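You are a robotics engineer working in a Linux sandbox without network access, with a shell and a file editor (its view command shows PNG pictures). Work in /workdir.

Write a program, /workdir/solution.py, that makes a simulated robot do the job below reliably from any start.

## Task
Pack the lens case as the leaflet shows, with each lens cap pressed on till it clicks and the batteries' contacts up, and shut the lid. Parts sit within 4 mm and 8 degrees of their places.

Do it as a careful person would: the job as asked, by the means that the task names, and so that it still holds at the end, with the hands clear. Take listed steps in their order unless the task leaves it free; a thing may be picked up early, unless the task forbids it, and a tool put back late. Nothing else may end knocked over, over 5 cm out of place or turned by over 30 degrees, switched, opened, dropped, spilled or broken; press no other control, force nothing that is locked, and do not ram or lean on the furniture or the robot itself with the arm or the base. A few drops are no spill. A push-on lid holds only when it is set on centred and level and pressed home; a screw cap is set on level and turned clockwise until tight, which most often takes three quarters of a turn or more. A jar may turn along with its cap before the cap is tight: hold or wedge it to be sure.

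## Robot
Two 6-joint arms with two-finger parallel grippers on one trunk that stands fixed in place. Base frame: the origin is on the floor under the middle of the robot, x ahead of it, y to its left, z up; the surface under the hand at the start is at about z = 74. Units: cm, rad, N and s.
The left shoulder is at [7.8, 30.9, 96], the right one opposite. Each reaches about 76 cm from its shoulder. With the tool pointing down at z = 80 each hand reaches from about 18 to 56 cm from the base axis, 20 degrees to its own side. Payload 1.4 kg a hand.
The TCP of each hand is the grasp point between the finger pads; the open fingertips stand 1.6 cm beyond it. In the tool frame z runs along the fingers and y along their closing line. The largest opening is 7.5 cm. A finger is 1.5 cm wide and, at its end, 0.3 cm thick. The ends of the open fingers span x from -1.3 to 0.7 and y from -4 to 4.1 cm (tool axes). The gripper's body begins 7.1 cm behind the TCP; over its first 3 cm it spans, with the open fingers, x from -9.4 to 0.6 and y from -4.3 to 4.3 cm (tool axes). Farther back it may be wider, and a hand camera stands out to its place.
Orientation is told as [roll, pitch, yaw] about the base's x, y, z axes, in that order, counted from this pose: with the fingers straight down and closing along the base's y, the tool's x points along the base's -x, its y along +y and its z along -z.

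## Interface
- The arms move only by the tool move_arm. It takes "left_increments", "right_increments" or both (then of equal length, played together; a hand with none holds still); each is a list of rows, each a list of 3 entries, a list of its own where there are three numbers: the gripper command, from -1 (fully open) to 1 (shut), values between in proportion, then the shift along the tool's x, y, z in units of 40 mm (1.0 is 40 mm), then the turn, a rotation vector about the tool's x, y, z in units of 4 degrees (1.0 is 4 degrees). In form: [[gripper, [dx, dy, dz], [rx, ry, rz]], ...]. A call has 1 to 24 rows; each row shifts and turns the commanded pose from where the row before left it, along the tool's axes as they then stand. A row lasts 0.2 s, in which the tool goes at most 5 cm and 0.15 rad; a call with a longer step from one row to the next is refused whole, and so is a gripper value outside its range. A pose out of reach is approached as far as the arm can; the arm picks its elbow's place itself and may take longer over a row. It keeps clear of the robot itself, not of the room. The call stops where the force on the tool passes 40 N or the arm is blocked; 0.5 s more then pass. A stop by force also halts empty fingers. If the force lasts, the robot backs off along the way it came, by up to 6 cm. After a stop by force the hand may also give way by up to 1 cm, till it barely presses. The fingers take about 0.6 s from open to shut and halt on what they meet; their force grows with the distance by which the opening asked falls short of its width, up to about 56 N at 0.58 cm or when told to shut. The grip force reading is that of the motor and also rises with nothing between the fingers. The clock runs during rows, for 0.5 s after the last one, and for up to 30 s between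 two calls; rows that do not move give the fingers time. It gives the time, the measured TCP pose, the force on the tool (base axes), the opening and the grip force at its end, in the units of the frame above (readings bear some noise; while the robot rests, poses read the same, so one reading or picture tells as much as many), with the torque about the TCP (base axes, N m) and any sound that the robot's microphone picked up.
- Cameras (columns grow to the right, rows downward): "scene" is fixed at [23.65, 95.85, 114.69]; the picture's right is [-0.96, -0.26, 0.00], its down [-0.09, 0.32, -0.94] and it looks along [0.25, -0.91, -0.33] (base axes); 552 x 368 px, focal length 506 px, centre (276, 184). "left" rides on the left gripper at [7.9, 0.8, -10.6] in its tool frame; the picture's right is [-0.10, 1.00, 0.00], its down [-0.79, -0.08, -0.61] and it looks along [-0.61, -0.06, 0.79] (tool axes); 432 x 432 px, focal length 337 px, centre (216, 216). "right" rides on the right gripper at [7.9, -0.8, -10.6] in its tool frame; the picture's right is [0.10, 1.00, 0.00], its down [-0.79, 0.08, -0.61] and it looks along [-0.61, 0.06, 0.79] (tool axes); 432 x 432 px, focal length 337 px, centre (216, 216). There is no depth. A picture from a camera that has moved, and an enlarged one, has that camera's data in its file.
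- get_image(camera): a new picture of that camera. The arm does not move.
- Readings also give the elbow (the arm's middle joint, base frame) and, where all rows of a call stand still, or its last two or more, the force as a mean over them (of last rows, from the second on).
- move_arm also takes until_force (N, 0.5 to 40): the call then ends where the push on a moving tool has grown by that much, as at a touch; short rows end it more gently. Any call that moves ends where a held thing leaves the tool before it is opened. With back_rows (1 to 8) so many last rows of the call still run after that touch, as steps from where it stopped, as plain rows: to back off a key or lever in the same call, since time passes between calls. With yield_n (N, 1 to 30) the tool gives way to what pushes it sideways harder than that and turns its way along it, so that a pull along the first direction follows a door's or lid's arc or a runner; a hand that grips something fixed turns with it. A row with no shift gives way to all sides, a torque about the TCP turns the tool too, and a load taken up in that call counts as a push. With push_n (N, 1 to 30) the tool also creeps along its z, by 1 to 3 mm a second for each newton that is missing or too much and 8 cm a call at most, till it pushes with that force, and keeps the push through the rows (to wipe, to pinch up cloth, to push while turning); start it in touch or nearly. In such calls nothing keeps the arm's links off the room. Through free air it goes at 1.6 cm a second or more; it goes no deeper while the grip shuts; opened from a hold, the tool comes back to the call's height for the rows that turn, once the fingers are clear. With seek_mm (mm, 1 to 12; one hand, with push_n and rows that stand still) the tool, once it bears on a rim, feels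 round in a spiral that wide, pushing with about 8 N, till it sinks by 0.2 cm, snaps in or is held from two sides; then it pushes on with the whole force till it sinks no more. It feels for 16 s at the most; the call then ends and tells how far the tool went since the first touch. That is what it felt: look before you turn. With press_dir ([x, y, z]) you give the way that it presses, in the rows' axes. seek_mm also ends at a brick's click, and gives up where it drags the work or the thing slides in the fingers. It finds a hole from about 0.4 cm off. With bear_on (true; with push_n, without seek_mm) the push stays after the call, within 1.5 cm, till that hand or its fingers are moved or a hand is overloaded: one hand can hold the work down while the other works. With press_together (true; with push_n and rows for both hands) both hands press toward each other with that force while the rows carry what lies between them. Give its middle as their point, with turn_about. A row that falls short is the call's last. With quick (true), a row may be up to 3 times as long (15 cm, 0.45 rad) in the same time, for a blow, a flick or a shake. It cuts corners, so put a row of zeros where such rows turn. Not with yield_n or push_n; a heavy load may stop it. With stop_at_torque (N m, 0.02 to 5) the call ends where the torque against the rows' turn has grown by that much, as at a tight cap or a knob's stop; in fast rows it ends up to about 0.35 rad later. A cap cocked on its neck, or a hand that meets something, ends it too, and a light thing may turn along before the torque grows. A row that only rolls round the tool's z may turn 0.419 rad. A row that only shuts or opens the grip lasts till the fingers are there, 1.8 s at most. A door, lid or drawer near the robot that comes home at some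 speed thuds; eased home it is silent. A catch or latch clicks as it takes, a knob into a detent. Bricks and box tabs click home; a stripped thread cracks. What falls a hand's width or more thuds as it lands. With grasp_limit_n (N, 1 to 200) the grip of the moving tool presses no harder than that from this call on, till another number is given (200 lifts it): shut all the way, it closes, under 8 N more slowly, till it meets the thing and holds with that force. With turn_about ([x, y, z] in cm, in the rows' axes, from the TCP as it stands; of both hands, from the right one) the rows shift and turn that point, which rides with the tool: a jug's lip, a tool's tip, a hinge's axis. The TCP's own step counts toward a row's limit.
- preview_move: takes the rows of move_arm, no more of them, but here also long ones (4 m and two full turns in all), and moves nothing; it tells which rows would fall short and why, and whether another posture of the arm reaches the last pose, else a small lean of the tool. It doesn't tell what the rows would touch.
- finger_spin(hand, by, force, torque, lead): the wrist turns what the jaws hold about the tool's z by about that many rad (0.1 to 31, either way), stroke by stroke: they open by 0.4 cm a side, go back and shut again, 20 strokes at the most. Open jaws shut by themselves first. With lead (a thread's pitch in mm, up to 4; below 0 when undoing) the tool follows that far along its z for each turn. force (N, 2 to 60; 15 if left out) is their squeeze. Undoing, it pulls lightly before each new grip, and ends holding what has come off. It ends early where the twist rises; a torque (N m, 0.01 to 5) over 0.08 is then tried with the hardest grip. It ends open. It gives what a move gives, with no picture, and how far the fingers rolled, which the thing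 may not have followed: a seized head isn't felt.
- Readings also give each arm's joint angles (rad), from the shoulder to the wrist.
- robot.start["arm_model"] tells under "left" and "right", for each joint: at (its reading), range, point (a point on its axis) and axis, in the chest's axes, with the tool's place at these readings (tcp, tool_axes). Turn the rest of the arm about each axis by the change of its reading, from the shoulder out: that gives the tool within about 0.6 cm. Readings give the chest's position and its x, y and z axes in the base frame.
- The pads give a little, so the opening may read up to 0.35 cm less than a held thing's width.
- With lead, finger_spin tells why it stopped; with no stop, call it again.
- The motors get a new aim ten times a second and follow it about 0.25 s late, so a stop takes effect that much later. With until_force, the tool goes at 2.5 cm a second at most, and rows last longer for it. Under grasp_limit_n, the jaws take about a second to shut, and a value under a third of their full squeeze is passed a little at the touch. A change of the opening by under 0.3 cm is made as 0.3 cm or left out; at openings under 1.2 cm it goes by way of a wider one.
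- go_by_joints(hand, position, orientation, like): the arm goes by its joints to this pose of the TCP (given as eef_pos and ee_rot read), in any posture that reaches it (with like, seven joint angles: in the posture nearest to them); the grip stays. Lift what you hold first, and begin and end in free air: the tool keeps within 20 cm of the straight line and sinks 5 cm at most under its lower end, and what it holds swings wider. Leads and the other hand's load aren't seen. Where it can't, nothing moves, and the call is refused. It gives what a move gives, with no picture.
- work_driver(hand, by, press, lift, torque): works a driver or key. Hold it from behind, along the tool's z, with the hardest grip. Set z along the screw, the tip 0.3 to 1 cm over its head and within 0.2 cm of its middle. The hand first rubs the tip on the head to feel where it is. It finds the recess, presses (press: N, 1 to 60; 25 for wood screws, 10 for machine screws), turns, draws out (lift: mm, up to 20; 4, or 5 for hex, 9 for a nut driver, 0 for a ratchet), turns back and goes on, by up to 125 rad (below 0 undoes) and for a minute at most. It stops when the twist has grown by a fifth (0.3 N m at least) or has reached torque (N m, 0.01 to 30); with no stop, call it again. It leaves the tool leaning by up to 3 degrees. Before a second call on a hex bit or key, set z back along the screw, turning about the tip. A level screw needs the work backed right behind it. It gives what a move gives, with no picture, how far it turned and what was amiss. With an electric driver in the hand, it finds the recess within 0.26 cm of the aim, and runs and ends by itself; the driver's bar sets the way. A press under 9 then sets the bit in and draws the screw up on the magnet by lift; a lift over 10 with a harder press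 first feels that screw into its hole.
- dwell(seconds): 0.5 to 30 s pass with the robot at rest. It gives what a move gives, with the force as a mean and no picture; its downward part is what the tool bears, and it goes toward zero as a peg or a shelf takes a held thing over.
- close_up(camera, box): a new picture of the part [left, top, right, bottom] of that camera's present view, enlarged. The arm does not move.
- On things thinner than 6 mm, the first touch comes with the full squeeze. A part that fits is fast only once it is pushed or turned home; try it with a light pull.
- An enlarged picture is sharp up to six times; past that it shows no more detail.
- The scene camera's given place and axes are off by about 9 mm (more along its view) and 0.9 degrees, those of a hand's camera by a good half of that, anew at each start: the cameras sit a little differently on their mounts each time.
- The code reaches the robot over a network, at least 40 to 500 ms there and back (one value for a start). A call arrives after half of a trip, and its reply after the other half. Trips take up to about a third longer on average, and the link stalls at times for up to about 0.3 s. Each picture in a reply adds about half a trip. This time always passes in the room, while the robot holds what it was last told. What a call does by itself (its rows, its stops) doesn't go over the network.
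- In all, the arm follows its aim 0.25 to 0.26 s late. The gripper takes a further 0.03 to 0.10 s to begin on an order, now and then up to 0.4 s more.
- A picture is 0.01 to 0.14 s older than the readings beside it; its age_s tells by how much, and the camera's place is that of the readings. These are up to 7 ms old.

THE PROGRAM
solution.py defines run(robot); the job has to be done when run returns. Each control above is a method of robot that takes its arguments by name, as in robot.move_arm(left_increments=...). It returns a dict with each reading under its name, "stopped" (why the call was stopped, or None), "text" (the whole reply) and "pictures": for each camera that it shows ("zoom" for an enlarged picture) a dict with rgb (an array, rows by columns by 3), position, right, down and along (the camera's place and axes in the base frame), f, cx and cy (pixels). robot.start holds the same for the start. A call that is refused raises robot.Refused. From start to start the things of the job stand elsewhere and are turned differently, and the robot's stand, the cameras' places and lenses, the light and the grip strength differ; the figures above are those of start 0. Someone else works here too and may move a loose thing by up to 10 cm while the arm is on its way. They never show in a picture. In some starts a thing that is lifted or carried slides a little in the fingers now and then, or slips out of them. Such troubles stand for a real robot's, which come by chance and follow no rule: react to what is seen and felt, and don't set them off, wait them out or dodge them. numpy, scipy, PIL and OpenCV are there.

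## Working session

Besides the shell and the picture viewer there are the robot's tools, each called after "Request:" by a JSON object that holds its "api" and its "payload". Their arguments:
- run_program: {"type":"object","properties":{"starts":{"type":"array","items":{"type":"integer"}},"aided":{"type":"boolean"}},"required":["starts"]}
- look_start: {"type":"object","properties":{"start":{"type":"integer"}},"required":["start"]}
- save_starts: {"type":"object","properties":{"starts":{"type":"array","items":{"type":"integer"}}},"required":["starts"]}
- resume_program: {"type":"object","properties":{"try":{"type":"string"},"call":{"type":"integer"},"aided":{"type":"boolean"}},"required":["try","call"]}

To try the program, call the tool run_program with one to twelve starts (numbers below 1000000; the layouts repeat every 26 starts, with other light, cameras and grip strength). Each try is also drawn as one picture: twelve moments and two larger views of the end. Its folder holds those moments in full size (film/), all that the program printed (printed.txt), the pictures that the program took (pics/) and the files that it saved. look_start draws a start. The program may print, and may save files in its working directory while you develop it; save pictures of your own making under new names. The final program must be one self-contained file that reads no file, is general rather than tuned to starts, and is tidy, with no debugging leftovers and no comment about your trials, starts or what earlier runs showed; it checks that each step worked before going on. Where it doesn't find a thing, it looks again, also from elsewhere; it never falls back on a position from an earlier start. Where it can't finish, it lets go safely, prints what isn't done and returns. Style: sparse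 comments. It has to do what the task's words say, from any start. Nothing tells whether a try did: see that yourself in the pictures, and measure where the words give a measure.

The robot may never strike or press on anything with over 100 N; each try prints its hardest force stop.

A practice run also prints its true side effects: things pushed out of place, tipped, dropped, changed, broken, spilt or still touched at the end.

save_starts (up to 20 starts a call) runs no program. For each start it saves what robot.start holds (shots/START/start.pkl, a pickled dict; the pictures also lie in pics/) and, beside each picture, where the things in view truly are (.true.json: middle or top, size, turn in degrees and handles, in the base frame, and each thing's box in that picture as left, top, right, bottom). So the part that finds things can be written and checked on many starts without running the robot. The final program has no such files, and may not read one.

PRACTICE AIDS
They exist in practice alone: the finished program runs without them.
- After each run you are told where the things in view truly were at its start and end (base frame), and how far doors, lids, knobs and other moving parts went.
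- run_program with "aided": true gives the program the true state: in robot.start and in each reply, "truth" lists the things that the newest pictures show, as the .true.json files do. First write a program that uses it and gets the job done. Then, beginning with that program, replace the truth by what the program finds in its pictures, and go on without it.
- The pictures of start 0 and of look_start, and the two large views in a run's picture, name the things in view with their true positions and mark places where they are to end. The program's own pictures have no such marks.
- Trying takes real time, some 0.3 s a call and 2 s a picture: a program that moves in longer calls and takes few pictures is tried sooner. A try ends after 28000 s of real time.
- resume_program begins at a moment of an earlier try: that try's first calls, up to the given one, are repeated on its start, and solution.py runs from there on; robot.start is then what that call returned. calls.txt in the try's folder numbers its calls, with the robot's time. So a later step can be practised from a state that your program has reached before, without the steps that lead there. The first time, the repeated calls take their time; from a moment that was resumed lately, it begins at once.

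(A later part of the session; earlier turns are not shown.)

```bash
cd /workdir; cat src/g_look.py src/h_plan.py
```

```text
# Finding things.

SWEEP = [(heading, *joints) for headings, joints in (((0.4, 0, -0.4, -0.8), (-0.2, 1.8, 1.48, 0, 0)),
                                                     ((-0.8, -0.4, 0, 0.4), (0.25, 1.25, 1.48, 0, 0)),
                                                     ((0.2, -0.15, -0.5, -0.85), (0.58, 0.92, 1.45, -0.25, 1.57)))
         for heading in headings]
CELLS = np.c_[tuple(grid(np.arange(23, 78, 2.5), np.arange(-55, 56, 2.5), [TABLE + 1.4]))]


class Lookout:
    def __init__(self, robot):
        self.world, self.must_search = World(), False
        self.arms = [Arm(robot, self.world, side) for side in (-1, 1)]
        self.arms[0].other, self.arms[1].other = self.arms[::-1]

    def use(self, arm):
        if norm((arm.other.q - arm.other.park) * LEVER) > 4:
            arm.other.travel(arm.other.park)

    def view(self, arm, points=None):
        view = arm.look(points)
        view.hide_gripper()
        return view

    def survey(self):
        world, views, fingers = self.world, [], []
        for arm in self.arms:
            arm.go(shift(z=max(102 - arm.tool[2, 3], 0)) @ arm.tool, 2.5)
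        for arm in self.arms:
            self.use(arm)
            own = []
            for q in SWEEP:
                arm.travel(np.array(q) * [arm.side, 1, 1, 1, arm.side, arm.side])
                own.append(arm.look())
            fingers.append(copy.copy(own[0]))
            fingers[-1].log = np.mean([view.log for view in own], 0)
            world.see_fingers(fingers[-1])
            for view in own:
                view.hide_gripper()
            views += own
        if not (world.search_case(views[::2]) or world.search_case(views[1::2])):
            raise Trouble('the case was not found')
        world.calibrate(views, fingers)
        world.search_leaflet(views)
        for arm in self.arms[::-1]:
            self.use(arm)
            for roll in (-1.0, 0.0, 1.0):
                views += self.view_of(arm, apply(world.case, CASE_EDGES.place[::5]), ('case',), 30, roll)
        world.calibrate(views, fingers)
        world.search_leaflet(views)
        self.search([t for t in world.parts if t.kind != 'filter'] + [world.rack], views, looks=8)
        world.measure_table(views)

    def view_of(self, arm, points, skip, distance, roll=None, enlarged=None):
        """Moves to where the points show well and takes a picture: a list of one view, or of none."""
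        q, middle = arm.postures(6000), points.mean(0)
        q = q[arm.sees(q, middle[None], [])[:, 0]]
        ray = (arm.tool_at(q) @ arm.mount)[:, :3, 3] - middle
        shown = arm.sees(q, points, self.world.solids(skip)).mean(1)
        cost = 12 * (1 - shown) + np.abs(norm(ray) - distance) / 5 + np.abs(np.arccos(unit(ray)[:, 2]) - 0.45) * 4
        cost += norm((q - arm.q) * LEVER) / 40 if roll is None else 2 * np.abs(q[:, 5] - roll) + np.abs(q[:, 4])
        return [self.view(arm, enlarged)] if arm.go_to_best(q, np.where(shown > 0.25, cost, np.inf)) else []

    def cells(self):
        return CELLS + (self.world.floor(CELLS) - TABLE)[:, None] * EZ

    def cover(self, view):
        eye, cells = view.pose[:3, 3], self.cells()
        shown = np.isfinite(view.colours(shift(), cells)[:, 0]) & self.world.in_sight(eye, cells, margin=1.0)
        return shown * np.clip((55 - norm(cells - eye)) / 25, 0, 0.8)

    def search(self, things, views=(), near=None, looks=20):
        """Looks from ever new places, at what has been seen least, until the things are found and confirmed."""
        world, fits, views = self.world, [], list(views)
        wanted = np.ones(len(CELLS)) if near is None else 0.03 + (norm(CELLS[:, :2] - near[:2]) < 12)
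        wanted = wanted * np.clip((76 - np.minimum(*[norm(CELLS[:, :2] - [6, y]) for y in (30, -30)])) / 8, 0, 1)
        for left in range(looks, -1, -1):
            for view in views:
                fits += world.sightings(view, [t for t in things if t.pose is None])
                wanted *= 1 - self.cover(view)
            for thing, votes in world.assign(fits, things):
                place = thing.pose[:2, 3]
                if votes < 0.9 and not self.confirm(thing):
                    thing.pose, fits = None, [f for f in fits if f.thing.name != thing.name
                                              or norm(f.world[:2, 3] - place) > 1.5]
            if all(t.pose is not None for t in things):
                return True
            wanted *= np.min([s.distance(CELLS) for s in world.solids()], 0) > 1
            views = self.view_most(wanted) if left else []
        return False

    def view_most(self, wanted):
        big, options = [s for s in self.world.solids() if isinstance(s.owner, str)], []
        best = np.argsort(-wanted)[:250]
        cells = self.cells()[best]
        for arm in self.arms:
            if arm.held is None:
                q = arm.postures(3000)
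                q = q[(arm.gaps(q, arm.obstacles()) > [3, 8.5]).all(1)]
                reach = norm(cells - (arm.tool_at(q) @ arm.mount)[:, None, :3, 3])
                gain = (arm.sees(q, cells, big) * np.clip((55 - reach) / 25, 0, 0.8)) @ wanted[best]
                options.append((gain.max() * (1.3 if norm(arm.q - arm.park) > 0.2 else 1), arm, q, gain))
        _, arm, q, gain = max(options, key=lambda option: option[0])
        self.use(arm)
        return [self.view(arm)] if arm.go_to_best(q, -gain) else []

    def search_tumbled(self, part, looks, within):
        world, tried = self.world, []
        wanted = np.exp(-np.square(norm(CELLS[:, :2] - part.last_pose[:2, 3]) / within))
        for _ in range(looks):
            for view in self.view_most(wanted):
                wanted *= 1 - self.cover(view)
                for pose in world.tumbled_sightings(view, part, within + 3)[:3]:
                    place = (pose @ part.middle)[:3, 3]
                    if not world.proved_empty(place) and sum(norm(place[:2] - other) < 2 for other in tried) < 2:
                        tried.append(place[:2])
                        if self.make_out(part, pose):
                            return

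    def two_views(self, part, points, enlarged):
        """Close pictures of the points from two sides, as far as the arms can get them."""
        count = 0
        for arm, roll in itertools.product(self.nearest_arms(points.mean(0)), (-1.0, 1.0)):
            if count < 2:
                self.use(arm)
                for view in self.view_of(arm, points, self.world.mates(part), 22, roll, enlarged):
                    count += 1
                    yield view

    def make_out(self, part, guess):
        part.pose = guess
        around = (guess @ part.middle)[:3, 3] + np.vstack([np.eye(3), -np.eye(3)]) * (norm(part.size) / 2 + 1.2)
        views = list(self.two_views(part, part.solid().corners(), around))
        if not (views and self.world.make_out(views, part)):
            part.pose = None
        return part.pose is not None

    def search_missing(self):
        """Looks for what hasn't been found or has gone: near its last place first, then farther off."""
        world = self.world
        for looks, within in ((4, 11), (12, 30)):
            standing = [t for t in world.missing() if not t.tumbled and t.kind != 'filter']
            last = [t.last_pose for t in standing if t.last_pose is not None] + [world.case @ shift(y=HINGE + 9)]
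            self.search(standing, near=last[0][:3, 3], looks=looks)
            for part in world.missing():
                if part.last_pose is not None and part is not world.rack and not self.dropped_in(part):
                    self.search_tumbled(part, looks // 2 + 2, within)
        self.must_search = False

    def dropped_in(self, part):
        """Whether a part that left the fingers over its pocket has slid home by itself."""
        for seat in self.world.free_seats(part) if part.kind != 'cap' else ():
            pose = self.world.case @ seat
            if norm(pose[:2, 3] - part.last_pose[:2, 3]) < 2.5 and sum(self.seat_verdicts(part, seat)) == 2:
                part.pose, part.seat, part.tumbled = pose, seat, False
        return part.seat is not None

    def seat_verdicts(self, part, seat):
        solid = part.solid(self.world.case @ seat)
        for view in self.two_views(part, solid.corners()[solid.corners()[:, 2] > FOAM], solid.corners(1)):
            self.world.see_case(self.view(view.arm))
            yield self.world.seated(view, part, seat)

    def nearest_arms(self, point):
        """The arms to look with, one after the other."""
        arms = sorted(self.arms, key=lambda arm: -arm.side * point[1])
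        return arms[0], arms[0] if abs(point[1]) > 20 else arms[1]

    def confirm(self, thing):
        for arm in self.nearest_arms(thing.pose[:3, 3]):
            self.use(arm)
            if self.view_of(arm, thing.solid().corners(), (thing,), 24) and self.inspect(arm, thing) is not None:
                return True
        return False

    def inspect(self, arm, thing, within=1.2):
        """Refines a resting thing's pose from an enlarged picture. Gives the pose as this hand sees it, or None."""
        world = self.world
        seen = thing if thing.slot is None else world.rack
        view = self.view(arm, np.vstack([seen.solid().corners(within), thing.solid().corners(within)]))
        fit = world.refit_tumbled(view, thing, within) if thing.tumbled else world.refit(view, seen, seen.pose, within)
        if fit is None or not thing.tumbled and fit.merit < 0.32:
            return None
        lower = seen.pose[2, 3] - fit.world[2, 3]
        world.move(seen, shift(z=lower * is_square(fit.world)) @ fit.world if thing.tumbled else level(fit.world, TABLE))
        return fit.world if thing.tumbled else shift(z=-lower) @ thing.pose


# Choosing grips. A grip is the tool's pose in the part's frame; grips are tabled by yaw and by tilt of the hand.

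TILTS = np.radians(np.arange(-16, 57, 8))
BITE = {'lens': 0.95, 'cap': 1.15, 'filter': 1.3, 'battery': 1.5}
SQUEEZE = {'lens': 40, 'cap': 50, 'filter': 25, 'battery': 35}
Carry = namedtuple('Carry', 'cost arm part grip pose seat')


def cheapest(options):
    return min(options, key=lambda option: option[0])


def grip_yaws(part):
    return np.arange(0, 2 * np.pi - 0.01, np.pi / 2 if part.period else np.pi / 10)


def grips(part):
    pad = part.size[2] - BITE[part.kind] + 0.5 * np.cos(TILTS) + 0.65 * np.abs(np.sin(TILTS))
    return turn(2, grip_yaws(part))[:, None] @ shift(z=pad) @ turn(1, -TILTS) @ DOWN @ shift(z=-1.1)


def sides(part):
    """Frames in the part, with y along a line on which the fingers can close and z along a way it could stand."""
    return (twins(part)[:, None] @ turn(2, grip_yaws(part))).reshape(-1, 4, 4)


def turning_grips(part):
    """Grips from all around the closing line, in a side's frame."""
    h = part.size[2]
    x, z = {'lens': (0, [1.0, h / 2, h - 1.7, h - 0.45]), 'cap': (0, [0.35, 0.7, 1.05]), 'battery': (0, [1.0, 2.6, 4.2]),
            'filter': ([0.6, -0.6, 0.3, -0.3, 0], [2.5, 2.5, 2.5, 2.5, 4.0])}[part.kind]
    return (shift(x, 0, z)[:, None] @ turn(1, np.radians(np.arange(0, 360, 5))) @ DOWN @ shift(z=-1.1)).reshape(-1, 4, 4)


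def rests(part, side, spots):
    """For each spot, the part's four resting poses with this side's closing line level; the first is upright."""
    poses = turn(1, np.arange(4) * np.pi / 2) @ inv(side @ part.middle)
    return spots[..., None, :, :] @ shift(z=-part.lowest(poses)) @ poses


def breadth(part, grip):
    if part.period:
        return np.abs(grip[..., :3, 1]) @ part.size
    return part.size[0] - 0.62 * (part.kind == 'lens') * ((grip @ shift(z=1.1))[..., 2, 3] > part.size[2] - 0.7)


def hover(tool, height):
    """The tool drawn back, halfway between straight up and along its fingers."""
    way = EZ - tool[..., :3, 2]
    return shift(*np.moveaxis(way / way[..., 2:] * np.asarray(height)[..., None], -1, 0)) @ tool


def hover_height(tool):
    return np.maximum(TABLE + 8.6 - tool[..., 2, 3], 3.5)


def strain(arm, stations, solids, width):
    """How awkward it is to work through each column of tool poses; infinite where it can't be done."""
    q = arm.joints(np.array(stations))
    room, cost = slack(q).min(0), np.full(q.shape[1:-1], np.inf)
    for opening in np.unique(np.round(width, 1)):
        rows = (room > 0.03) & (np.round(width, 1) == opening)
        if rows.any():
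            gap, height = np.moveaxis(arm.gaps(q[:, rows], solids, opening).min(0), -1, 0)
            cost[rows] = np.where((gap > 0.3) & (height > 0.15), 0.5 / np.clip(gap, 0.3, 2), np.inf)
    tilt = np.arccos(np.clip(-stations[0][..., 2, 2], -1, 1))
    stretch = np.clip(BEND + 0.7 - q[..., 2].min(0), 0, 0.45)
    return (cost + 0.06 / (np.abs(room) + 0.04) + (tilt / 0.6) ** 2 + (stretch / 0.35) ** 2
            + 0.4 * q[0, ..., 4] ** 2 + 0.12 * q[0, ..., 5] ** 2)


def pick_strain(arm, part, pose, solids, table):
    tool = pose @ table
    cost, fair = np.full(tool.shape[:-2], np.inf), (tool[..., 2, 2] < -0.45) & (np.abs(tool[..., 2, 1]) < 0.4)
    tool, width = tool[fair], np.broadcast_to(breadth(part, table), fair.shape)[fair]
    stations = [tool, shift(z=2.5) @ tool] + [hover(tool, k * hover_height(tool)) for k in (0.5, 1)]
    cost[fair] = strain(arm, stations, solids, np.minimum(width + 1.7, 7.5))
    return cost


def rise(part):
    return 3.0 if part.kind == 'cap' else DEPTH + 3.5


def place_strain(arm, part, pose, solids):
    tool = pose @ grips(part)
    cost = strain(arm, [shift(z=k * rise(part)) @ tool for k in (0, 0.5, 1)], solids, breadth(part, grips(part)) + 1.0)
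    if part.kind == 'cap':
        # A hand that gives way sideways when it presses down would drag the cap off centre.
        q = arm.joints(tool)
        give = (fk(arm.side, loaded(arm.side, q, EZ)) - fk(arm.side, q))[..., :3, 3]
        cost += (np.arccos(unit(give)[..., 2]) / 0.55) ** 2
    return cost


def best_carry(arm, part, picks, places, pose, seat=None):
    """The cheapest grip that suits both ends, with the part turned in its place as that needs."""
    count = len(picks)
    total = picks[:, None] + places[None]
    if part.period:
        total[(np.arange(count)[:, None] + np.arange(count)) % 2 == 1] = np.inf
    # A part that has given trouble is tried with other grips.
    pick, place, tilt = np.unravel_index((total + part.failures * RANDOM.random(total.shape)).argmin(), total.shape)
    return Carry(total[pick, place, tilt], arm, part, grips(part)[pick, tilt], pose @ turn(2, (place - pick) * 2 * np.pi / count), seat)


def free_spots(world, part, solids, count):
    """Random poses on the table with room around them, and how much."""
    (front, right), (_, left) = world.table
    spots = flat(*RANDOM.uniform([front + 5.5, right + 2, -np.pi], [56, left - 2, np.pi], (count, 3)).T)
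    room = np.min([s.distance(spots[:, :3, 3] + EZ * z) for s in solids for z in (1, 5)], 0) - part.size[:2 + part.tumbled].max() / 2
    return spots[room > 2.5], room[room > 2.5]


# Swinging the lid: the open fingers straddle its edge and ride along with it.

Swing = namedtuple('Swing', 'cost arm way goal')
LID_PLAY = 5 * DEG


def straddle(edge, heading, slant, roll):
    """The tool in the lid's frame, pointing along heading in the lid's plane and by slant down through it."""
    half, sin, cos = LID_DEPTH / 2, np.abs(np.sin(slant)), np.cos(slant)
    depth = half * sin + 1.7
    aside = np.sign(slant) * ((half + depth * sin) / cos - half * cos) / 2
    frame = shift(edge[..., 0], edge[..., 1], half) @ turn(2, heading) @ turn(1, slant)
    return frame @ shift(depth - 1.6, 0, aside) @ turn(1, np.pi / 2) @ turn(2, roll)


def lid_angles(way, start, goal, gap, count):
    """From the angle start to goal, but no lower than where the led point is gap above the case."""
    return np.linspace(start, np.maximum(goal, -gap / way[..., 1]), count, axis=-1)


def lid_path(case, way, angles):
    """Tool poses at the lid's angles. A way holds the point on the edge, its inward heading, the hand's own
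    heading and slant at the start and at the end, and its roll."""
    x, y, inward, veer0, veer1, slant0, slant1, roll = [c[..., None] for c in np.moveaxis(way, -1, 0)]
    share = np.clip((LID_OPEN - angles) / (LID_OPEN - 0.15), 0, 1)
    return lid_frame(case, angles) @ straddle(np.stack([x, y], -1), inward + veer0 + (veer1 - veer0) * share,
                                              slant0 + (slant1 - slant0) * share, roll)


def plan_lid(arm, world, case, start, goal, skip=()):
    """The cheapest way for this arm to lead the lid from one angle to another."""
    edges = [(x, -LID_LENGTH, np.pi / 2) for x in (-13, -9, -5, 5, 9, 13)] + [(-15.5, -15, 0), (15.5, -15, np.pi)]
    k, *rest = grid(range(len(edges)), span(0.9, 0.3), span(0.9, 0.3), span(0.6, 0.2), [0.45, 0.58], [-np.pi / 2, np.pi / 2])
    ways = np.c_[(np.array(edges)[k], *rest)]
    ways = ways[slack(arm.joints(lid_path(case, ways, np.full((1, 1), max(start, goal)))[:, 0])) > 0.04]
    angles = lid_angles(ways, start, goal, 2.2, 7)[:, [0, *range(7), 6]]
    tools = lid_path(case, ways, angles) @ shift(z=-5 * np.r_[1, np.zeros(7), goal > 0])
    q = arm.joints(tools)
    room = slack(q).min(1)
    cost = 0.1 / (np.abs(room) + 0.05) + np.square(ways[:, 3:6]).sum(1) + np.abs(np.diff(q, axis=1)).max((1, 2))
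    solids, hand = world.solids(('lid', *skip), case) + STAND, hand_balls(7.5)
    for best in np.split(np.argsort(np.where(room > 0.04, cost, np.inf))[:min(700, (room > 0.04).sum())], [40, 200]):
        for station in range(8, -1, -1):
            if len(best):
                points = apply(inv(lid_frame(case, angles[best, station])) @ tools[best, station], hand[:, :3])
                lid = np.min([s.distance(points + HINGE * EY) - hand[:, 3] for s in case_solids(shift(), 0)[2:]], (0, 2))
                rest = arm.gaps(q[best, station], solids, 7.5)
                best = best[(rest > [0.1 if station > 6 else 0.5, 1]).all(1) & (lid > 0.1)]
        if len(best):
            return Swing(cost[best[0]], arm, ways[best[0]], goal)
    return Swing(np.inf, arm, None, goal)


# Sliding the case: the shut fingers stand in an empty pocket and pull. It trails like a sledge.

CASE_CENTRE, CASE_GYRATION, PIN_DEPTH = np.array([0, 2.0]), 13.0, 1.8
Drag = namedtuple('Drag', 'arm pocket way length poses')


def trail(case, pocket, ways, steps):
    """The case's pose after each centimetre for which the pocket is pulled along each of the ways."""
    point, yaw, poses = (case @ np.r_[pocket, 0, 1])[:2], np.full(len(ways), yaw_of(case)), []
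    lever = pocket - CASE_CENTRE
    for step in range(1, steps + 1):
        r = turn(2, yaw)[:, :2, :2] @ lever
        yaw = yaw + (r[:, 0] * ways[:, 1] - r[:, 1] * ways[:, 0]) / (CASE_GYRATION ** 2 + lever @ lever)
        poses.append(flat(*(point + step * ways).T, yaw, FOAM) @ shift(*-pocket))
    return np.stack(poses, 1)


def pin_poses(arm, point):
    """Tool poses, by roll and tilt, with the shut fingers' ends at a point of the foam's plane, sunk into it."""
    heading = np.arctan2(point[1] - 30 * arm.side, point[0] - 6)
    lean = flat(*point[:2], heading, FOAM - PIN_DEPTH) @ turn(2, span(0.5, 0.5))[:, None] @ turn(1, -TILTS[1:-1])
    return lean[:, :, None] @ DOWN @ turn(2, span(1.6, 0.8)) @ shift(z=-1.6)


def pin_strain(arm, world, case, pocket, skip=()):
    tool = pin_poses(arm, case @ np.r_[pocket, 0, 1])
    stations = [hover(tool, height) for height in (PIN_DEPTH + 1, PIN_DEPTH + 5)]
    cost = strain(arm, stations, world.solids(skip, case) + STAND, np.zeros(tool.shape[:-2]))
    return np.where(slack(arm.joints(tool)) > 0.03, cost, np.inf)


def outline(thing):
    """Upright discs (x, y, radius, height) that stand for a thing seen from above."""
    if thing.kind == 'rack':
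        points = apply(thing.pose, oblong(0, 0, 0, *thing.size[:2] - 1, 1.5)[0])
        return np.array([[x, y, 0.7, 2] for x, y, _ in points])
    middle, corners = (thing.pose @ thing.middle)[:2, 3], thing.solid().corners()
    return np.array([[*middle, norm(corners[:, :2] - middle).max(), corners[:, 2].max() - TABLE + 0.5]])


def clearance(cases, discs):
    """How far each disc stays from the case, its handle and its open lid, for many poses of the case."""
    x, y, _ = np.moveaxis(apply(inv(cases), discs[:, :3]), -1, 0)
    back = np.where(discs[:, 3] <= 2, HINGE + 0.5, HINGE + 3.7 + 0.33 * discs[:, 3])
    boxes = (np.abs(x) - 15.5, np.maximum(y - back, -8.7 - y)), (np.abs(x) - 4.8, np.abs(y + 9.4) - 2)
    return np.min([np.hypot(np.maximum(a, 0), np.maximum(b, 0)) for a, b in boxes], 0) - discs[:, 2]
```

```bash
cd /workdir; cat src/i_hands.py
```

```text
# Taking things and putting them down.

class Hands(Lookout):
    def pick(self, carry):
        world, arm, part, grip = self.world, carry.arm, carry.part, carry.grip
        self.use(arm)
        across, expected = breadth(part, grip), part.pose
        arm.set_width(min(across + 1.7, 7.5), grasp_limit_n=SQUEEZE[part.kind])
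        tool = expected @ grip
        arm.travel(arm.joints(hover(tool, hover_height(tool))))
        pose = self.inspect(arm, part)
        if pose is None:
            self.lose(part if part.slot is None else world.rack)
        if norm(pose[:2, 3] - expected[:2, 3]) > 1:
            raise Trouble(f'the {part.name} has moved')
        tool = pose @ grip
        above = hover(tool, part.solid(pose).corners()[:, 2].max() - tool[2, 3] + 1.6 if part.tumbled else BITE[part.kind] + 0.6)
        arm.go(above)
        arm.settle(above, 0.25, 0.4)
        arm.go(tool, 0.6)
        for higher in (0, 0.25, 0.5):
            arm.settle(shift(z=higher) @ tool, 0.15, 0.12)
            arm.set_width(0, 6)
            misfit = arm.width - across + 0.1
            if abs(misfit) < (0.8 if part.tumbled and across > 2 else 0.35):
                break
            arm.set_width(min(across + 1.7, 7.5), 3)
            if misfit < 0.4 - across:
                world.empty.append((pose @ part.middle)[:2, 3])
            # Only a lens that was taken by its wider ring is worth another try, a little higher.
            if part.kind != 'lens' or not 0 < misfit < 1 or higher > 0.4:
                self.lose(part)
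        # The closing fingers centre the part and square it up.
        arm.hold = arm.first_hold = from_twist(to_twist(inv(arm.tool) @ tool) * [1, 0, 1, 0, 1, 0]) @ inv(grip)
        arm.held, arm.held_width, arm.heard, part.slot = part, arm.width, '', None
        arm.go(shift(z=2.5 + part.tumbled) @ arm.tool, 0.5)
        self.check_hold(arm)

    def mislay(self, thing, tumbled=False):
        self.world.move(thing, None)
        thing.seat, thing.slot, thing.tumbled, self.must_search = None, None, tumbled or thing.tumbled, True

    def lose(self, thing, tumbled=False):
        self.mislay(thing, tumbled)
        raise Trouble(f'the {thing.name} is not where it was thought to be')

    def check_hold(self, arm, view=None):
        """Finds how the part sits in the fingers; it may have slid or swung about the pads."""
        part = arm.held
        model = part.any_side(48, ANY) if part.tumbled else part.close
        view = view or self.view(arm, part.solid(arm.tool @ arm.hold).corners(0.6))
        x, z, pitch = grid(span(0.66, 0.06), span(1.2, 0.06) - 0.24, span(24 * DEG, 1.5 * DEG))
        holds = shift(x, 0, z + 1.1) @ turn(1, pitch) @ shift(z=-1.1) @ arm.first_hold
        unlikely = 0.09 * np.log1p((x * x + z * z) / 0.16 + (pitch / 0.06) ** 2)
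        hold = holds[np.argmax(match(view, model, view.tool @ holds, 0.06) - unlikely)]
        fit = Fit(view, model, inv(arm.mount) @ hold, (0.14, 0.08, 0.05), outer_doubt(hold, 0.05, 0.06, 0.05, 0.015, 0.01, 0.015))
        if fit.support > 0.6:
            arm.hold = arm.mount @ fit.pose
        part.pose = arm.tool @ arm.hold

    def tool_for(self, arm, pose, planned):
        """The tool's pose that puts the held part at pose, turned as near to the planned one as the part allows."""
        tool = pose @ inv(arm.hold)
        error = wrap(yaw_of(planned @ turn(2, np.pi / 2)) - yaw_of(tool @ turn(2, np.pi / 2)))
        place = shift(*pose[:3, 3])
        return place @ turn(2, error - wrap(error, arm.held.period) if arm.held.period else error) @ inv(place) @ tool

    def sight(self, arm, seat):
        """The held part's place as the hand's camera has it from here, and whether it failed to show as it should."""
        world, part = self.world, arm.held
        part.pose = arm.tool @ arm.hold
        view = self.view(arm).without([part.solid()])
        case = world.see_case(view)
        missed, case = case is None and world.shown(view) >= 30, world.case if case is None else case
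        if part.kind != 'cap':
            self.check_hold(arm)
            return case @ seat, missed
        lens = world.part('lens', part.colour)
        lens.pose = case @ lens.seat
        view = self.view(arm, np.vstack([part.solid().corners(0.4), DEPTH * EZ + lens.solid().corners(0.3)[:20]]))
        self.check_hold(arm, view)
        view = view.without([part.solid()])
        fit = Fit(view, world.unhidden(view, lens.model, lens.pose, (lens, part)) or lens.model, inv(view.pose) @ lens.pose,
                  (0.35, 0.2, 0.1, 0.06), doubt(0.15, 0.15, 0.04, 0.003, 0.003, 0.001))
        return (fit.world @ inv(lens.seat) @ seat, False) if fit.support > 0.5 else (case @ seat, missed)

    def insert(self, carry):
        world, arm, part = self.world, carry.arm, carry.part
        depth = CAP_DEPTH if part.kind == 'cap' else DEPTH
        goal = world.case @ carry.seat

        def target(up):
            tool = self.tool_for(arm, goal, carry.pose @ carry.grip)
            if slack(arm.joints(tool)) < -0.1 or lean_of(inv(carry.pose @ carry.grip) @ tool) > 12 * DEG:
                raise Trouble(f'the {part.name} has swung in the fingers')
            return shift(z=up) @ tool

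        def height():
            return (inv(goal) @ arm.tool @ arm.hold)[2, 3]

        arm.travel(arm.joints(target(rise(part))))
        goal, missed_before = self.sight(arm, carry.seat)
        for nudge in (0, 0, -0.2, 0.2, 0):
            arm.go(target(depth + 1))
            arm.settle(target(depth + 1), 0.2, 0.3)
            goal, missed = self.sight(arm, carry.seat)
            if missed and missed_before:
                world.case_lost = True
                raise Trouble('the case is not where it was')
            goal, missed_before = shift(*nudge * unit(arm.tool[:3, 0] * [1, 1, 0])) @ goal, missed
            arm.go(target(depth + 0.45), 0.3)
            arm.settle(target(depth + 0.45), 0.1, 0.2)
            if (self.press_on if part.kind == 'cap' else self.slide_in)(arm, target, height):
                arm.line(shift(z=-0.2) @ arm.tool, 0.6)
                self.let_go(arm, 1.0)
                part.seat = carry.seat
                arm.go(shift(z=4) @ arm.tool)
                return part.kind == 'cap' or self.check_seat(arm, part)
            reached = height()
            arm.line(arm.tool, 0.6)
            arm.go(shift(z=depth + 1.2 - height()) @ arm.tool, 0.5)
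            if not -0.5 < reached < depth + 0.9:
                break
            self.check_hold(arm)
        raise Trouble(f'the {part.name} does not go in')

    def check_seat(self, arm, part):
        view = self.view(arm, part.solid(self.world.case @ part.seat).corners(1.0))
        if not (self.world.seated(view, part, part.seat) or any(self.seat_verdicts(part, part.seat))):
            self.lose(part, tumbled=True)

    def slide_in(self, arm, target, height):
        """Lowers the part into its pocket; one that catches on the rim is led back to the middle and wiggled."""
        arm.line(target(DEPTH - 1.8), 0.25)
        aside = np.zeros(3)
        for radius in (0, 0, 0.3, 0.55):
            if height() > DEPTH - 0.7:
                aside = np.clip(aside + (target(0) - arm.tool)[:3, 3] * [1, 1, 0], -1, 1)
                arm.push(shift(*aside) @ target(height()), -5 * EZ, 0.3)
            if height() > DEPTH - 0.7 and radius:
                arm.play([shift(*step) @ arm.aim for step in circle(0, 0, 0, radius, 8)[0]] + [arm.aim])
        if height() < DEPTH - 0.7:
            arm.line(target(-0.7), 0.3)
        if 0.4 <= height() < DEPTH - 0.7:
            arm.push(target(0), -7 * EZ)
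        return height() < 0.5

    def press_on(self, arm, target, height):
        """Presses straight down till the cap clicks; one that stays on the lens's rim is felt round it first."""
        arm.line(target(CAP_DEPTH - 0.5), 0.2)
        arm.push(target(height()), -5 * EZ)
        if height() > CAP_DEPTH - 0.35:
            down = {'press_dir': (-arm.tool[2, :3]).tolist()}
            if arm.play([], 3, push_n=12, seek_mm=4, **down):
                arm.play([shift(z=-0.3 * k) @ arm.aim for k in (1, 2, 3)], 0, until_force=0.5)
        for force in (11, 17, 24):
            if 'snap' not in arm.heard and -0.5 < height() < CAP_DEPTH - 0.35:
                arm.push(target(height()), -force * EZ)
        return 'snap' in arm.heard

    def let_go(self, arm, room):
        arm.held.pose, arm.held = arm.tool @ arm.hold, None
        arm.set_width(min(arm.held_width + room, 7.5), 2)
        arm.take_up()

    def set_down(self, carry):
        arm, part = carry.arm, carry.part

        def target(up):
            return shift(z=up) @ self.tool_for(arm, carry.pose, carry.pose @ carry.grip)

        arm.travel(arm.joints(target(2.5)))
        self.check_hold(arm)
        arm.go(target(0.6), 0.6)
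        arm.settle(target(0.6), 0.4, 0.25)
        arm.line(target(-0.7), 0.25)
        arm.line(shift(z=-0.15) @ arm.tool, 0.4)
        rest = target(0) @ arm.hold
        self.let_go(arm, 1.8)
        self.world.lay(part, shift(*(part.pose - rest)[:2, 3]) @ rest)
        arm.go(hover(arm.tool, hover_height(arm.tool)), 0.7)
        if self.inspect(arm, part) is None:
            self.lose(part, tumbled=True)

    def carry(self, carry):
        self.pick(carry)
        (self.set_down if carry.seat is None else self.insert)(carry)

    def drag(self, drag):
        world, arm = self.world, drag.arm
        self.use(arm)
        arm.set_width(0, 3)
        costs = [pin_strain(arm, world, case, drag.pocket) for case in (world.case, drag.poses[-1])]
        choice = np.unravel_index(np.argmin(sum(costs)), costs[0].shape)

        def pin(way):
            return pin_poses(arm, (world.case @ np.r_[drag.pocket, 0, 1])[:2] + way * drag.way)[choice]

        def gone():
            return (arm.tool @ shift(z=1.6) - pin(0) @ shift(z=1.6))[:2, 3] @ drag.way

        arm.travel(arm.joints(hover(pin(0), PIN_DEPTH + 5)))
        world.see_case(self.view(arm))
        arm.go(hover(pin(0), PIN_DEPTH + 0.6), 0.7)
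        arm.settle(hover(pin(0), PIN_DEPTH + 0.6), 0.25, 0.3)
        arm.line(hover(pin(0), -0.3), 0.4)
        short = arm.tool[2, 3] - pin(0)[2, 3]
        if short > PIN_DEPTH - 0.6:
            raise Trouble('the fingers do not go into the pocket')
        end, force = drag.length + (1.5 if drag.pocket[1] > 0 else 0.7), 0.0
        for _ in range(30):
            before = gone()
            if before > end - 0.4 or force > 26 or arm.tool[2, 3] > pin(before)[2, 3] + max(short + 0.5, 1.2):
                break
            # Fingers that lean against the way would ride out of the pocket unless they bear down.
            arm.push(pin(min(before + 1.5, end)), force * np.r_[drag.way, min(drag.way @ arm.tool[:2, 2], 0)], 0.7)
            force = max(force + 3 * (min(1.3, end - before) - gone() + before), 0)
        share = int(np.clip(gone() - end + drag.length - 0.5, 0, len(drag.poses) - 1))
        arm.line(shift(*-0.5 * drag.way) @ arm.tool, 0.7)
        arm.take_up()
        world.calibration.put_case(drag.poses[share], 1.5)
        world.case_lost = True
        arm.go(hover(arm.tool, PIN_DEPTH + 5))

    def find_case(self):
        """Looks for the case where it is thought to be, then all around."""
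        world, views = self.world, []
        for arm in sorted(self.arms, key=lambda arm: norm(arm.q - arm.park), reverse=True) * 2:
            self.use(arm)
            points = apply(world.case, CASE_EDGES.place[::5])
            for view in self.view_of(arm, points, ('case',), 30 + 4 * len(views)):
                views.append(view)
                world.calibration.put_case(world.case, 1.5)
                if world.see_case(view) is not None or len(views) > 1 and world.search_case(views):
                    world.case_lost = False
                    return
        raise Trouble('the case was not found')

    def swing(self, swing):
        world, (_, arm, way, goal) = self.world, swing
        self.use(arm)
        arm.set_width(7.5, 3)
        angles = lid_angles(way, world.lid, goal - LID_PLAY * (goal == LID_AJAR), 1.3, int(abs(goal - world.lid) / 0.05) + 2)
        tools = lid_path(world.case, way, angles)
        arm.travel(arm.joints(tools[0] @ shift(z=-5)))
        for back in (2.5, 0):
            arm.go(tools[0] @ shift(z=-back), 0.7)
            arm.settle(tools[0] @ shift(z=-back), 0.3, 0.3)
        arm.play(fk(arm.side, arm.joints(tools)))
        world.lid = goal
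        if goal:
            arm.go(lid_path(world.case, way, np.array([goal]))[0], 0.5)
            arm.go(arm.tool @ shift(z=-5), 0.7)
        else:
            out = -(world.case @ turn(2, way[2]))[:3, 0]
            arm.line(shift(*2.4 * out - 0.3 * EZ) @ tools[-1], 0.2)
            arm.go(shift(*1.2 * out + 6 * EZ) @ arm.tool)
        self.see_lid(arm)

    def see_lid(self, arm):
        world, angles = self.world, np.radians(np.arange(-3, 112, 0.7))
        points = apply(lid_frame(world.case, world.lid), oblong(0, -HINGE, 2, 31, 17.4, 3)[0])
        for distance in (34, 42):
            for view in self.view_of(arm, points, ('case', 'lid', *world.parts), distance):
                scores = match(view, LID_EDGES, lid_frame(world.case, angles), 0.35)
                fit = Fit(view, LID_EDGES, inv(view.pose) @ lid_frame(world.case, angles[scores.argmax()]),
                          (0.6, 0.4, 0.2, 0.1), doubt(0.3, 0.3, 0.2, 0.04, 0.004, 0.012))
                if fit.support > 0.5 and fit.count > 30:
                    angle = -to_twist(inv(world.case) @ fit.world)[3]
                    world.lid = 0.0 if angle < 3 * DEG else LID_OPEN if angle > LID_OPEN - 4 * DEG else angle
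                    return

    def put_back(self, arm):
        """Puts the held part on the table, however it sits in the fingers; upright if that can be done."""
        part, grip, solids = arm.held, inv(arm.hold), self.world.solids((arm.held,)) + STAND
        side = max(sides(part), key=lambda side: side[:3, 1] @ grip[:3, 1])
        poses = rests(part, side, free_spots(self.world, part, solids, 3000)[0]).reshape(-1, 4, 4)
        hand = hand_balls(arm.width)
        lift = np.maximum(TABLE + 0.2 - (apply(poses @ grip, hand[:, :3])[..., 2] - hand[:, 3]).min(1), 0)
        cost = pick_strain(arm, part, shift(z=lift) @ poses, solids, grip) + 4 * lift + 8 * (lean_of(poses) > 0.1)
        cost += norm(poses[:, :3, 3] - arm.tool[:3, 3]) / 15
        if not np.isfinite(cost).any():
            raise Trouble(f'there is nowhere to put the {part.name}')
        self.set_down(Carry(cost.min(), arm, part, grip, poses[cost.argmin()], None))
        if part.kind == 'cap':
            self.mislay(part, tumbled=True)
```

```bash
cd /workdir; cat src/j_job.py
```

```text
# Deciding what to do next.

KINDS = 'lens', 'cap', 'filter', 'battery'
LIMIT = {'take': 5.5, 'lens': 4.5, 'cap': 4.5, 'filter': 4.5, 'battery': 4.5, 'lid': 4.0}
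Need = namedtuple('Need', 'part strain limit')


def least_strain(picks, places):
    return min(table.min() for table in picks.values()) + min(table.min() for _, _, table in places)


class Planner(Hands):
    def around(self, part, case=None, skip=(), lid=None):
        """The solids to stay clear of while handling a part; a cap is to touch its lens, and foam may be grazed."""
        case = shift(z=-0.3 * part.tumbled) @ (self.world.case if case is None else case)
        return self.world.solids((*skip, *self.world.mates(part)), case, lid) + STAND

    def picks(self, part, pose, solids):
        table = sides(part)[:, None] @ turning_grips(part) if part.tumbled else grips(part)
        return {arm: pick_strain(arm, part, pose, solids, table) for arm in self.arms}

    def places(self, part, case, solids):
        return [(arm, seat, place_strain(arm, part, case @ seat, solids))
                for arm in self.arms for seat in self.world.free_seats(part)]

    def direct(self, part, picks, places, case):
        return cheapest(best_carry(arm, part, picks[arm], table, case @ seat, seat) for arm, seat, table in places)

    def righting(self, part, avoid=()):
        """The first of the carries, each with a turn about the closing line, that stand a tumbled part up."""
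        solids, picks = self.world.solids((part,)) + STAND, self.picks(part, part.pose, self.around(part))
        spots, frames, table = free_spots(self.world, part, solids + list(avoid), 800)[0][:45], sides(part), turning_grips(part)
        spots, widths = np.stack([spots, spots @ turn(2, np.pi)]), np.round(breadth(part, frames), 1)
        options, lever = [Carry(np.inf, None, part, None, None, None)], norm((table @ shift(z=1.1) - part.middle)[:, :3, 3])
        for width in np.unique(widths) if spots.size else ():
            side = frames[widths == width][0]
            costs = np.array([pick_strain(arm, part, rests(part, side, spots)[..., None, :, :], solids, side @ table)
                              for arm in self.arms])
            to_go = np.where(np.arange(4) % (2 if part.kind == 'filter' else 4), np.inf, np.zeros(costs.shape[1:-1]))
            for _ in range(3):
                holding = (costs + to_go[..., None]).min((1, 2, 3), keepdims=True)
                resting = 4 + (costs + holding).min((0, 4))
                # A part lying one way round is the same as one lying the other way on the reversed spot.
                to_go = np.minimum(to_go, np.minimum(resting, resting[::-1, :, [0, 3, 2, 1]]))
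            for arm, onward in zip(self.arms, costs + to_go[..., None]):
                total = np.where((widths == width)[:, None], picks[arm] + onward.min((0, 1, 2)) + 0.4 * lever, np.inf)
                k, g = np.unravel_index((total + part.failures * RANDOM.random(total.shape)).argmin(), total.shape)
                pose = rests(part, frames[k], spots).reshape(-1, 4, 4)[onward[..., g].argmin()]
                options.append(Carry(total[k, g], arm, part, frames[k] @ table[g], pose, None))
        return cheapest(options)

    def aside(self, part, case, avoid=()):
        """To the best spot on the table from which to take the part to its seat once the case is at this pose."""
        if part.tumbled:
            return self.righting(part, avoid)
        picks = self.picks(part, part.pose, self.around(part))
        places = self.places(part, case, self.around(part, case, self.world.loose(), LID_OPEN))
        solids = self.world.solids((part,)) + STAND + case_solids(case)
        options = [Carry(np.inf, None, part, None, None, None)]
        for spot, room in list(zip(*free_spots(self.world, part, solids + list(avoid), 800)))[:50]:
            there = self.picks(part, spot, solids)
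            first = cheapest(best_carry(arm, part, picks[arm], there[arm], spot) for arm in picks)
            second = min(self.direct(part, there, places, case).cost, 10)
            options.append(first._replace(cost=first.cost + second + 4 / room + norm(spot[:3, 3] - part.pose[:3, 3]) / 80))
        return cheapest(options)

    def next_carry(self, part):
        """Straight to its seat, or first to a spot where the same or the other hand can take it better."""
        if part.tumbled:
            return self.righting(part)
        solids, case = self.around(part), self.world.case
        picks, places = self.picks(part, part.pose, solids), self.places(part, case, solids)
        direct = self.direct(part, picks, places, case)
        if direct.cost <= least_strain(picks, places) + {'cap': 1.5, 'filter': 10}.get(part.kind, 3):
            return direct
        relay = self.aside(part, case)
        return direct if direct.cost < relay.cost else relay

    def unblock(self, parts):
        """The carry that takes away a neighbour which keeps the hands from one of these parts."""
        case = self.world.case
        standing = [p for p in self.world.loose() if p.slot is None and p.pose is not None]
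        for part in parts:
            near = sorted(set(standing) - {part}, key=lambda p: norm(p.pose[:2, 3] - part.pose[:2, 3]))[:4]
            for others in [[p] for p in near] + [near]:
                picks = self.picks(part, part.pose, self.around(part, skip=others))
                places = self.places(part, case, self.around(part, skip=others, lid=LID_OPEN))
                if others and np.isfinite(least_strain(picks, places)):
                    keep_out = [Solid(part.pose, (-9, 9), (-9, 9), (0, 6), 9)]
                    carry = cheapest(self.aside(other, case, keep_out) for other in others)
                    if np.isfinite(carry.cost):
                        return carry
        return None

    def taking(self, part, *lids):
        """The need to reach a part with the lid at one of these angles. The limit allows for a far part's own strain."""
        def strain_at(case):
            return min(table.min() for lid in lids
                       for table in self.picks(part, part.pose, self.around(part, case, self.world.loose(), lid)).values())
        return Need(part, strain_at, max(LIMIT['take'], strain_at(shift(x=500)) + 1.5))

    def placing(self, part, seat):
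        earlier = [p for p in self.world.loose() if KINDS.index(p.kind) <= KINDS.index(part.kind)]

        def strain_at(case):
            solids = self.around(part, case, self.world.loose(), LID_OPEN)
            solids += [p.solid(case @ s) for p in earlier for s in p.seats() if norm(s[:2, 3] - seat[:2, 3]) > 1]
            return min(place_strain(arm, part, case @ seat, solids).min() for arm in self.arms)
        return Need(part, strain_at, LIMIT[part.kind])

    def shutting(self):
        def strain_at(case):
            return min(plan_lid(arm, self.world, case, LID_OPEN, 0.0, self.world.loose()).cost for arm in self.arms)
        return Need(None, strain_at, LIMIT['lid'])

    def swing_to(self, goal):
        return cheapest(plan_lid(arm, self.world, self.world.case, self.world.lid, goal) for arm in self.arms)

    def pull_options(self, case, pockets, discs, least):
        """Every drag from this pose by an arm that reaches a pocket, with the discs that it comes too near."""
        ways = circle(0, 0, 0, 1, 16)[0][:, :2]
        corners = case_solids(shift())[0].corners()
        front = min(apply(self.world.case, corners)[:, 0].min() - 0.5, self.world.table[0, 0] + 0.5)
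        for pocket in pockets:
            cost, arm = cheapest((pin_strain(arm, self.world, case, pocket, self.world.loose()).min(), arm) for arm in self.arms)
            if cost < 5:
                poses = trail(case, pocket, ways, 11)
                near = np.logical_or.accumulate(clearance(poses, discs) < least, 1)
                on_table = apply(poses, corners)[..., 0].min(-1) > front
                for k, length in zip(*grid(range(len(ways)), (3, 5, 7, 9, 11))):
                    if on_table[k, length - 1]:
                        yield (Drag(arm, pocket, ways[k], length, poses[k, :length]), near[k, length - 1],
                               cost + 6 * self.bad_pockets.count(tuple(pocket)))

    def plan_drags(self, needs, spare):
        """The cheapest drags after which all needs are met, and the parts to take out of their way first.
        spare holds the needs to reach those parts that can be taken at present."""
        world, movable = self.world, {need.part for need in spare}
        things = [t for t in world.loose() + [world.rack] if t.pose is not None]
        owners = np.array([t for t in things for _ in outline(t)] + [None] * len(world.leaflet_outline()))
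        discs = np.vstack([outline(t) for t in things] + [world.leaflet_outline()])
        least = np.minimum(clearance(world.case, discs) - 0.2, 1.5)
        pockets = {tuple(seat[:2, 3]) for p in world.loose('lens') + world.loose('battery') for seat in world.free_seats(p)}
        heap, order, tried, expanded = [(0.0, 0, (), frozenset(), False)], itertools.count(1), set(), set()

        def cell(case, size):
            return tuple(np.round(np.r_[case[:2, 3], 18 * yaw_of(case)] / size))

        def holds(need, drag):
            return all(need.strain(case) < need.limit - 0.7 for case in drag.poses[:-3:-1])

        def pinned(drag):
            return pin_strain(drag.arm, world, drag.poses[-1], drag.pocket, world.loose()).min() < 5

        while heap and len(tried) < 2500:
            cost, _, drags, in_way, done = heapq.heappop(heap)
            if done:
                return drags, in_way
            case = drags[-1].poses[-1] if drags else world.case
            if drags and cell(case, 2) not in tried:
                unmet = next((need for need in needs if not holds(need, drags[-1])), None)
                if unmet:
                    needs = [unmet] + [need for need in needs if need is not unmet]
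                elif pinned(drags[-1]):
                    buried = {need.part for need in spare if not holds(need, drags[-1])} - in_way
                    heapq.heappush(heap, (cost + 3 * len(buried), next(order), drags, in_way | buried, True))
                else:
                    continue
                tried.add(cell(case, 2))
            if len(drags) < 4 and cell(case, 4) not in expanded and (not drags or pinned(drags[-1])):
                expanded.add(cell(case, 4))
                for drag, near, effort in self.pull_options(case, map(np.array, sorted(pockets)), discs, least):
                    met = frozenset(owners[near]) - in_way
                    if met <= movable and cell(drag.poses[-1], 2) not in tried:
                        extra = 2.5 + drag.length / 6 + effort / 2 + 3 * len(met)
                        heapq.heappush(heap, (cost + extra, next(order), drags + (drag,), in_way | met, False))
        return None

    def next_move(self):
        """The case is slid till all is in reach, parts behind the lid are fetched with it half lowered, then all is packed."""
        world, case, loose = self.world, self.world.case, self.world.loose()
        if not loose:
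            return self.swing_to(0.0)
        known = [p for p in loose if p.pose is not None]
        for carry in (self.righting(p, case_solids(case)) for p in known if p.tumbled):
            if np.isfinite(carry.cost):
                return carry
        spare = [need for need in (self.taking(p, LID_OPEN) for p in known) if need.strain(case) <= need.limit]
        shut_in = [p for p in known if p not in [need.part for need in spare]]
        lowered = world.lid if world.lid < 1.4 else LID_AJAR + LID_PLAY
        behind = [n.part for n in (self.taking(p, lowered) for p in shut_in)
                  if n.part.slot is None and n.strain(case) <= n.limit and n.part.failures < 6]
        if world.lid < LID_OPEN:
            carry = cheapest([Carry(np.inf, *[None] * 5)] + [self.aside(p, case, case_solids(case)) for p in behind])
            carry = carry if np.isfinite(carry.cost) else self.unblock(behind)
            if carry:
                return carry
            for part in shut_in:
                part.failures += 3
            return self.swing_to(LID_OPEN)
        due = next(world.loose(kind) for kind in KINDS if world.loose(kind))
        needs = [self.taking(p, LID_OPEN, LID_AJAR + LID_PLAY) if p.slot is None else self.taking(p, LID_OPEN)
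                 for p in shut_in + [need.part for need in spare if need.part.slot is not None]]
        needs = [need for need in needs if np.isfinite(need.limit)] + [self.shutting()]
        needs += [self.placing(p, seat) for p in {p.name: p for p in loose}.values() for seat in world.free_seats(p)]
        spare = [need for need in spare if need.part.slot is None]
        unmet = [need for need in needs if need.strain(case) > need.limit]
        if len(known) < len(loose) and self.peeks < 1 and np.isfinite(self.swing_to(LID_AJAR).cost):
            self.peeks += 1
            return self.swing_to(LID_AJAR)
        plan = unmet and self.hopeful and self.plan_drags(unmet + [n for n in needs if n not in unmet], spare)
        self.hopeful = self.hopeful and plan is not None
        if plan:
            return self.clear_way(*plan, due)
        carries = [self.next_carry(p) for p in due if p.pose is not None and p not in behind]
        carry = min(carries, key=lambda carry: carry.cost + 2 * carry.part.failures, default=None)
        if behind and np.isfinite(self.swing_to(LID_AJAR).cost):
            self.hopeful = True
            return self.swing_to(LID_AJAR)
        if carry and np.isfinite(carry.cost):
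            return carry
        for need in unmet:
            plan = need.part in due and self.plan_drags([need], spare)
            if plan:
                return self.clear_way(*plan, due)
        if not carries:
            self.must_search = True
            raise Trouble(f'the {due[0].name} was not found')
        return self.unblock([carry.part for carry in carries])

    def clear_way(self, drags, in_way, due):
        """Packs or sets aside one of the parts in the case's way; with none left, the first drag."""
        if not in_way:
            return drags[0]
        swept = [s for drag in drags for case in drag.poses[::2] for s in case_solids(case)]
        options = []
        for part in in_way:
            carry = self.next_carry(part) if part in due else None
            if not (carry and carry.seat is not None and carry.cost < 6
                    and all(norm(carry.seat[:2, 3] - drag.pocket) > 1 for drag in drags) and part.kind != 'battery'):
                carry = self.aside(part, drags[-1].poses[-1], swept)
            options.append(carry)
        carry = cheapest(options)
        return carry if np.isfinite(carry.cost) else self.unblock(list(in_way))


class Packer(Planner):
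    def __init__(self, robot):
        super().__init__(robot)
        self.hopeful, self.move, self.peeks, self.bad_pockets = True, None, 0, []

    def pack(self):
        self.survey()
        world, troubles = self.world, 0
        for _ in range(90):
            try:
                if troubles and self.move is not None:
                    self.recover()
                self.step()
                if not world.loose() and world.lid < 3 * DEG:
                    return
            except Trouble as trouble:
                print(trouble)
                troubles += 1 + 4 * (self.move == 'search')
                if troubles > 20:
                    raise
        raise Trouble('it takes too many steps')

    def step(self):
        world = self.world
        self.move = 'search'
        if world.case_lost:
            self.find_case()
        if self.must_search:
            self.search_missing()
        move = self.next_move()
        if move is None:
            raise Trouble('the next part is out of reach')
        self.move = move
        if isinstance(self.move, Swing):
            if self.move.way is None:
                raise Trouble('the lid is out of reach')
            self.swing(self.move)
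            self.must_search = bool(world.missing())
        else:
            (self.drag if isinstance(self.move, Drag) else self.carry)(self.move)
        self.move = None

    def recover(self):
        """Takes back any push, gets the hand clear, and stands a part that it still holds on the table."""
        if isinstance(self.move, Carry):
            self.move.part.failures += 1
        if isinstance(self.move, Drag):
            self.bad_pockets.append(tuple(self.move.pocket))
        self.move = 'recover'
        for arm in self.arms:
            if norm((arm.q - arm.park) * LEVER) < 4:
                continue
            if arm.held is not None and arm.held.kind == 'cap' and 'snap' in arm.heard:
                arm.held.seat = arm.held.seats()[0]
                self.let_go(arm, 1.0)
            if arm.dropped:
                arm.held.pose = arm.tool @ arm.hold
                self.mislay(arm.held, tumbled=True)
                arm.held = None
            arm.line(arm.tool, 0.6)
            if arm.tool[2, 3] < TABLE + 12:
                arm.go(shift(z=3) @ arm.tool, 0.6)
                arm.go(hover(arm.tool, max(TABLE + 12 - arm.tool[2, 3], 0.0)))
            if arm.held is not None:
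                self.check_hold(arm)
                self.put_back(arm)

    def withdraw(self):
        for arm in self.arms:
            arm.travel(arm.park)


def run(robot):
    packer = Packer(robot)
    try:
        packer.pack()
        packer.withdraw()
    except Trouble as trouble:
        print('Not finished:', trouble)
```

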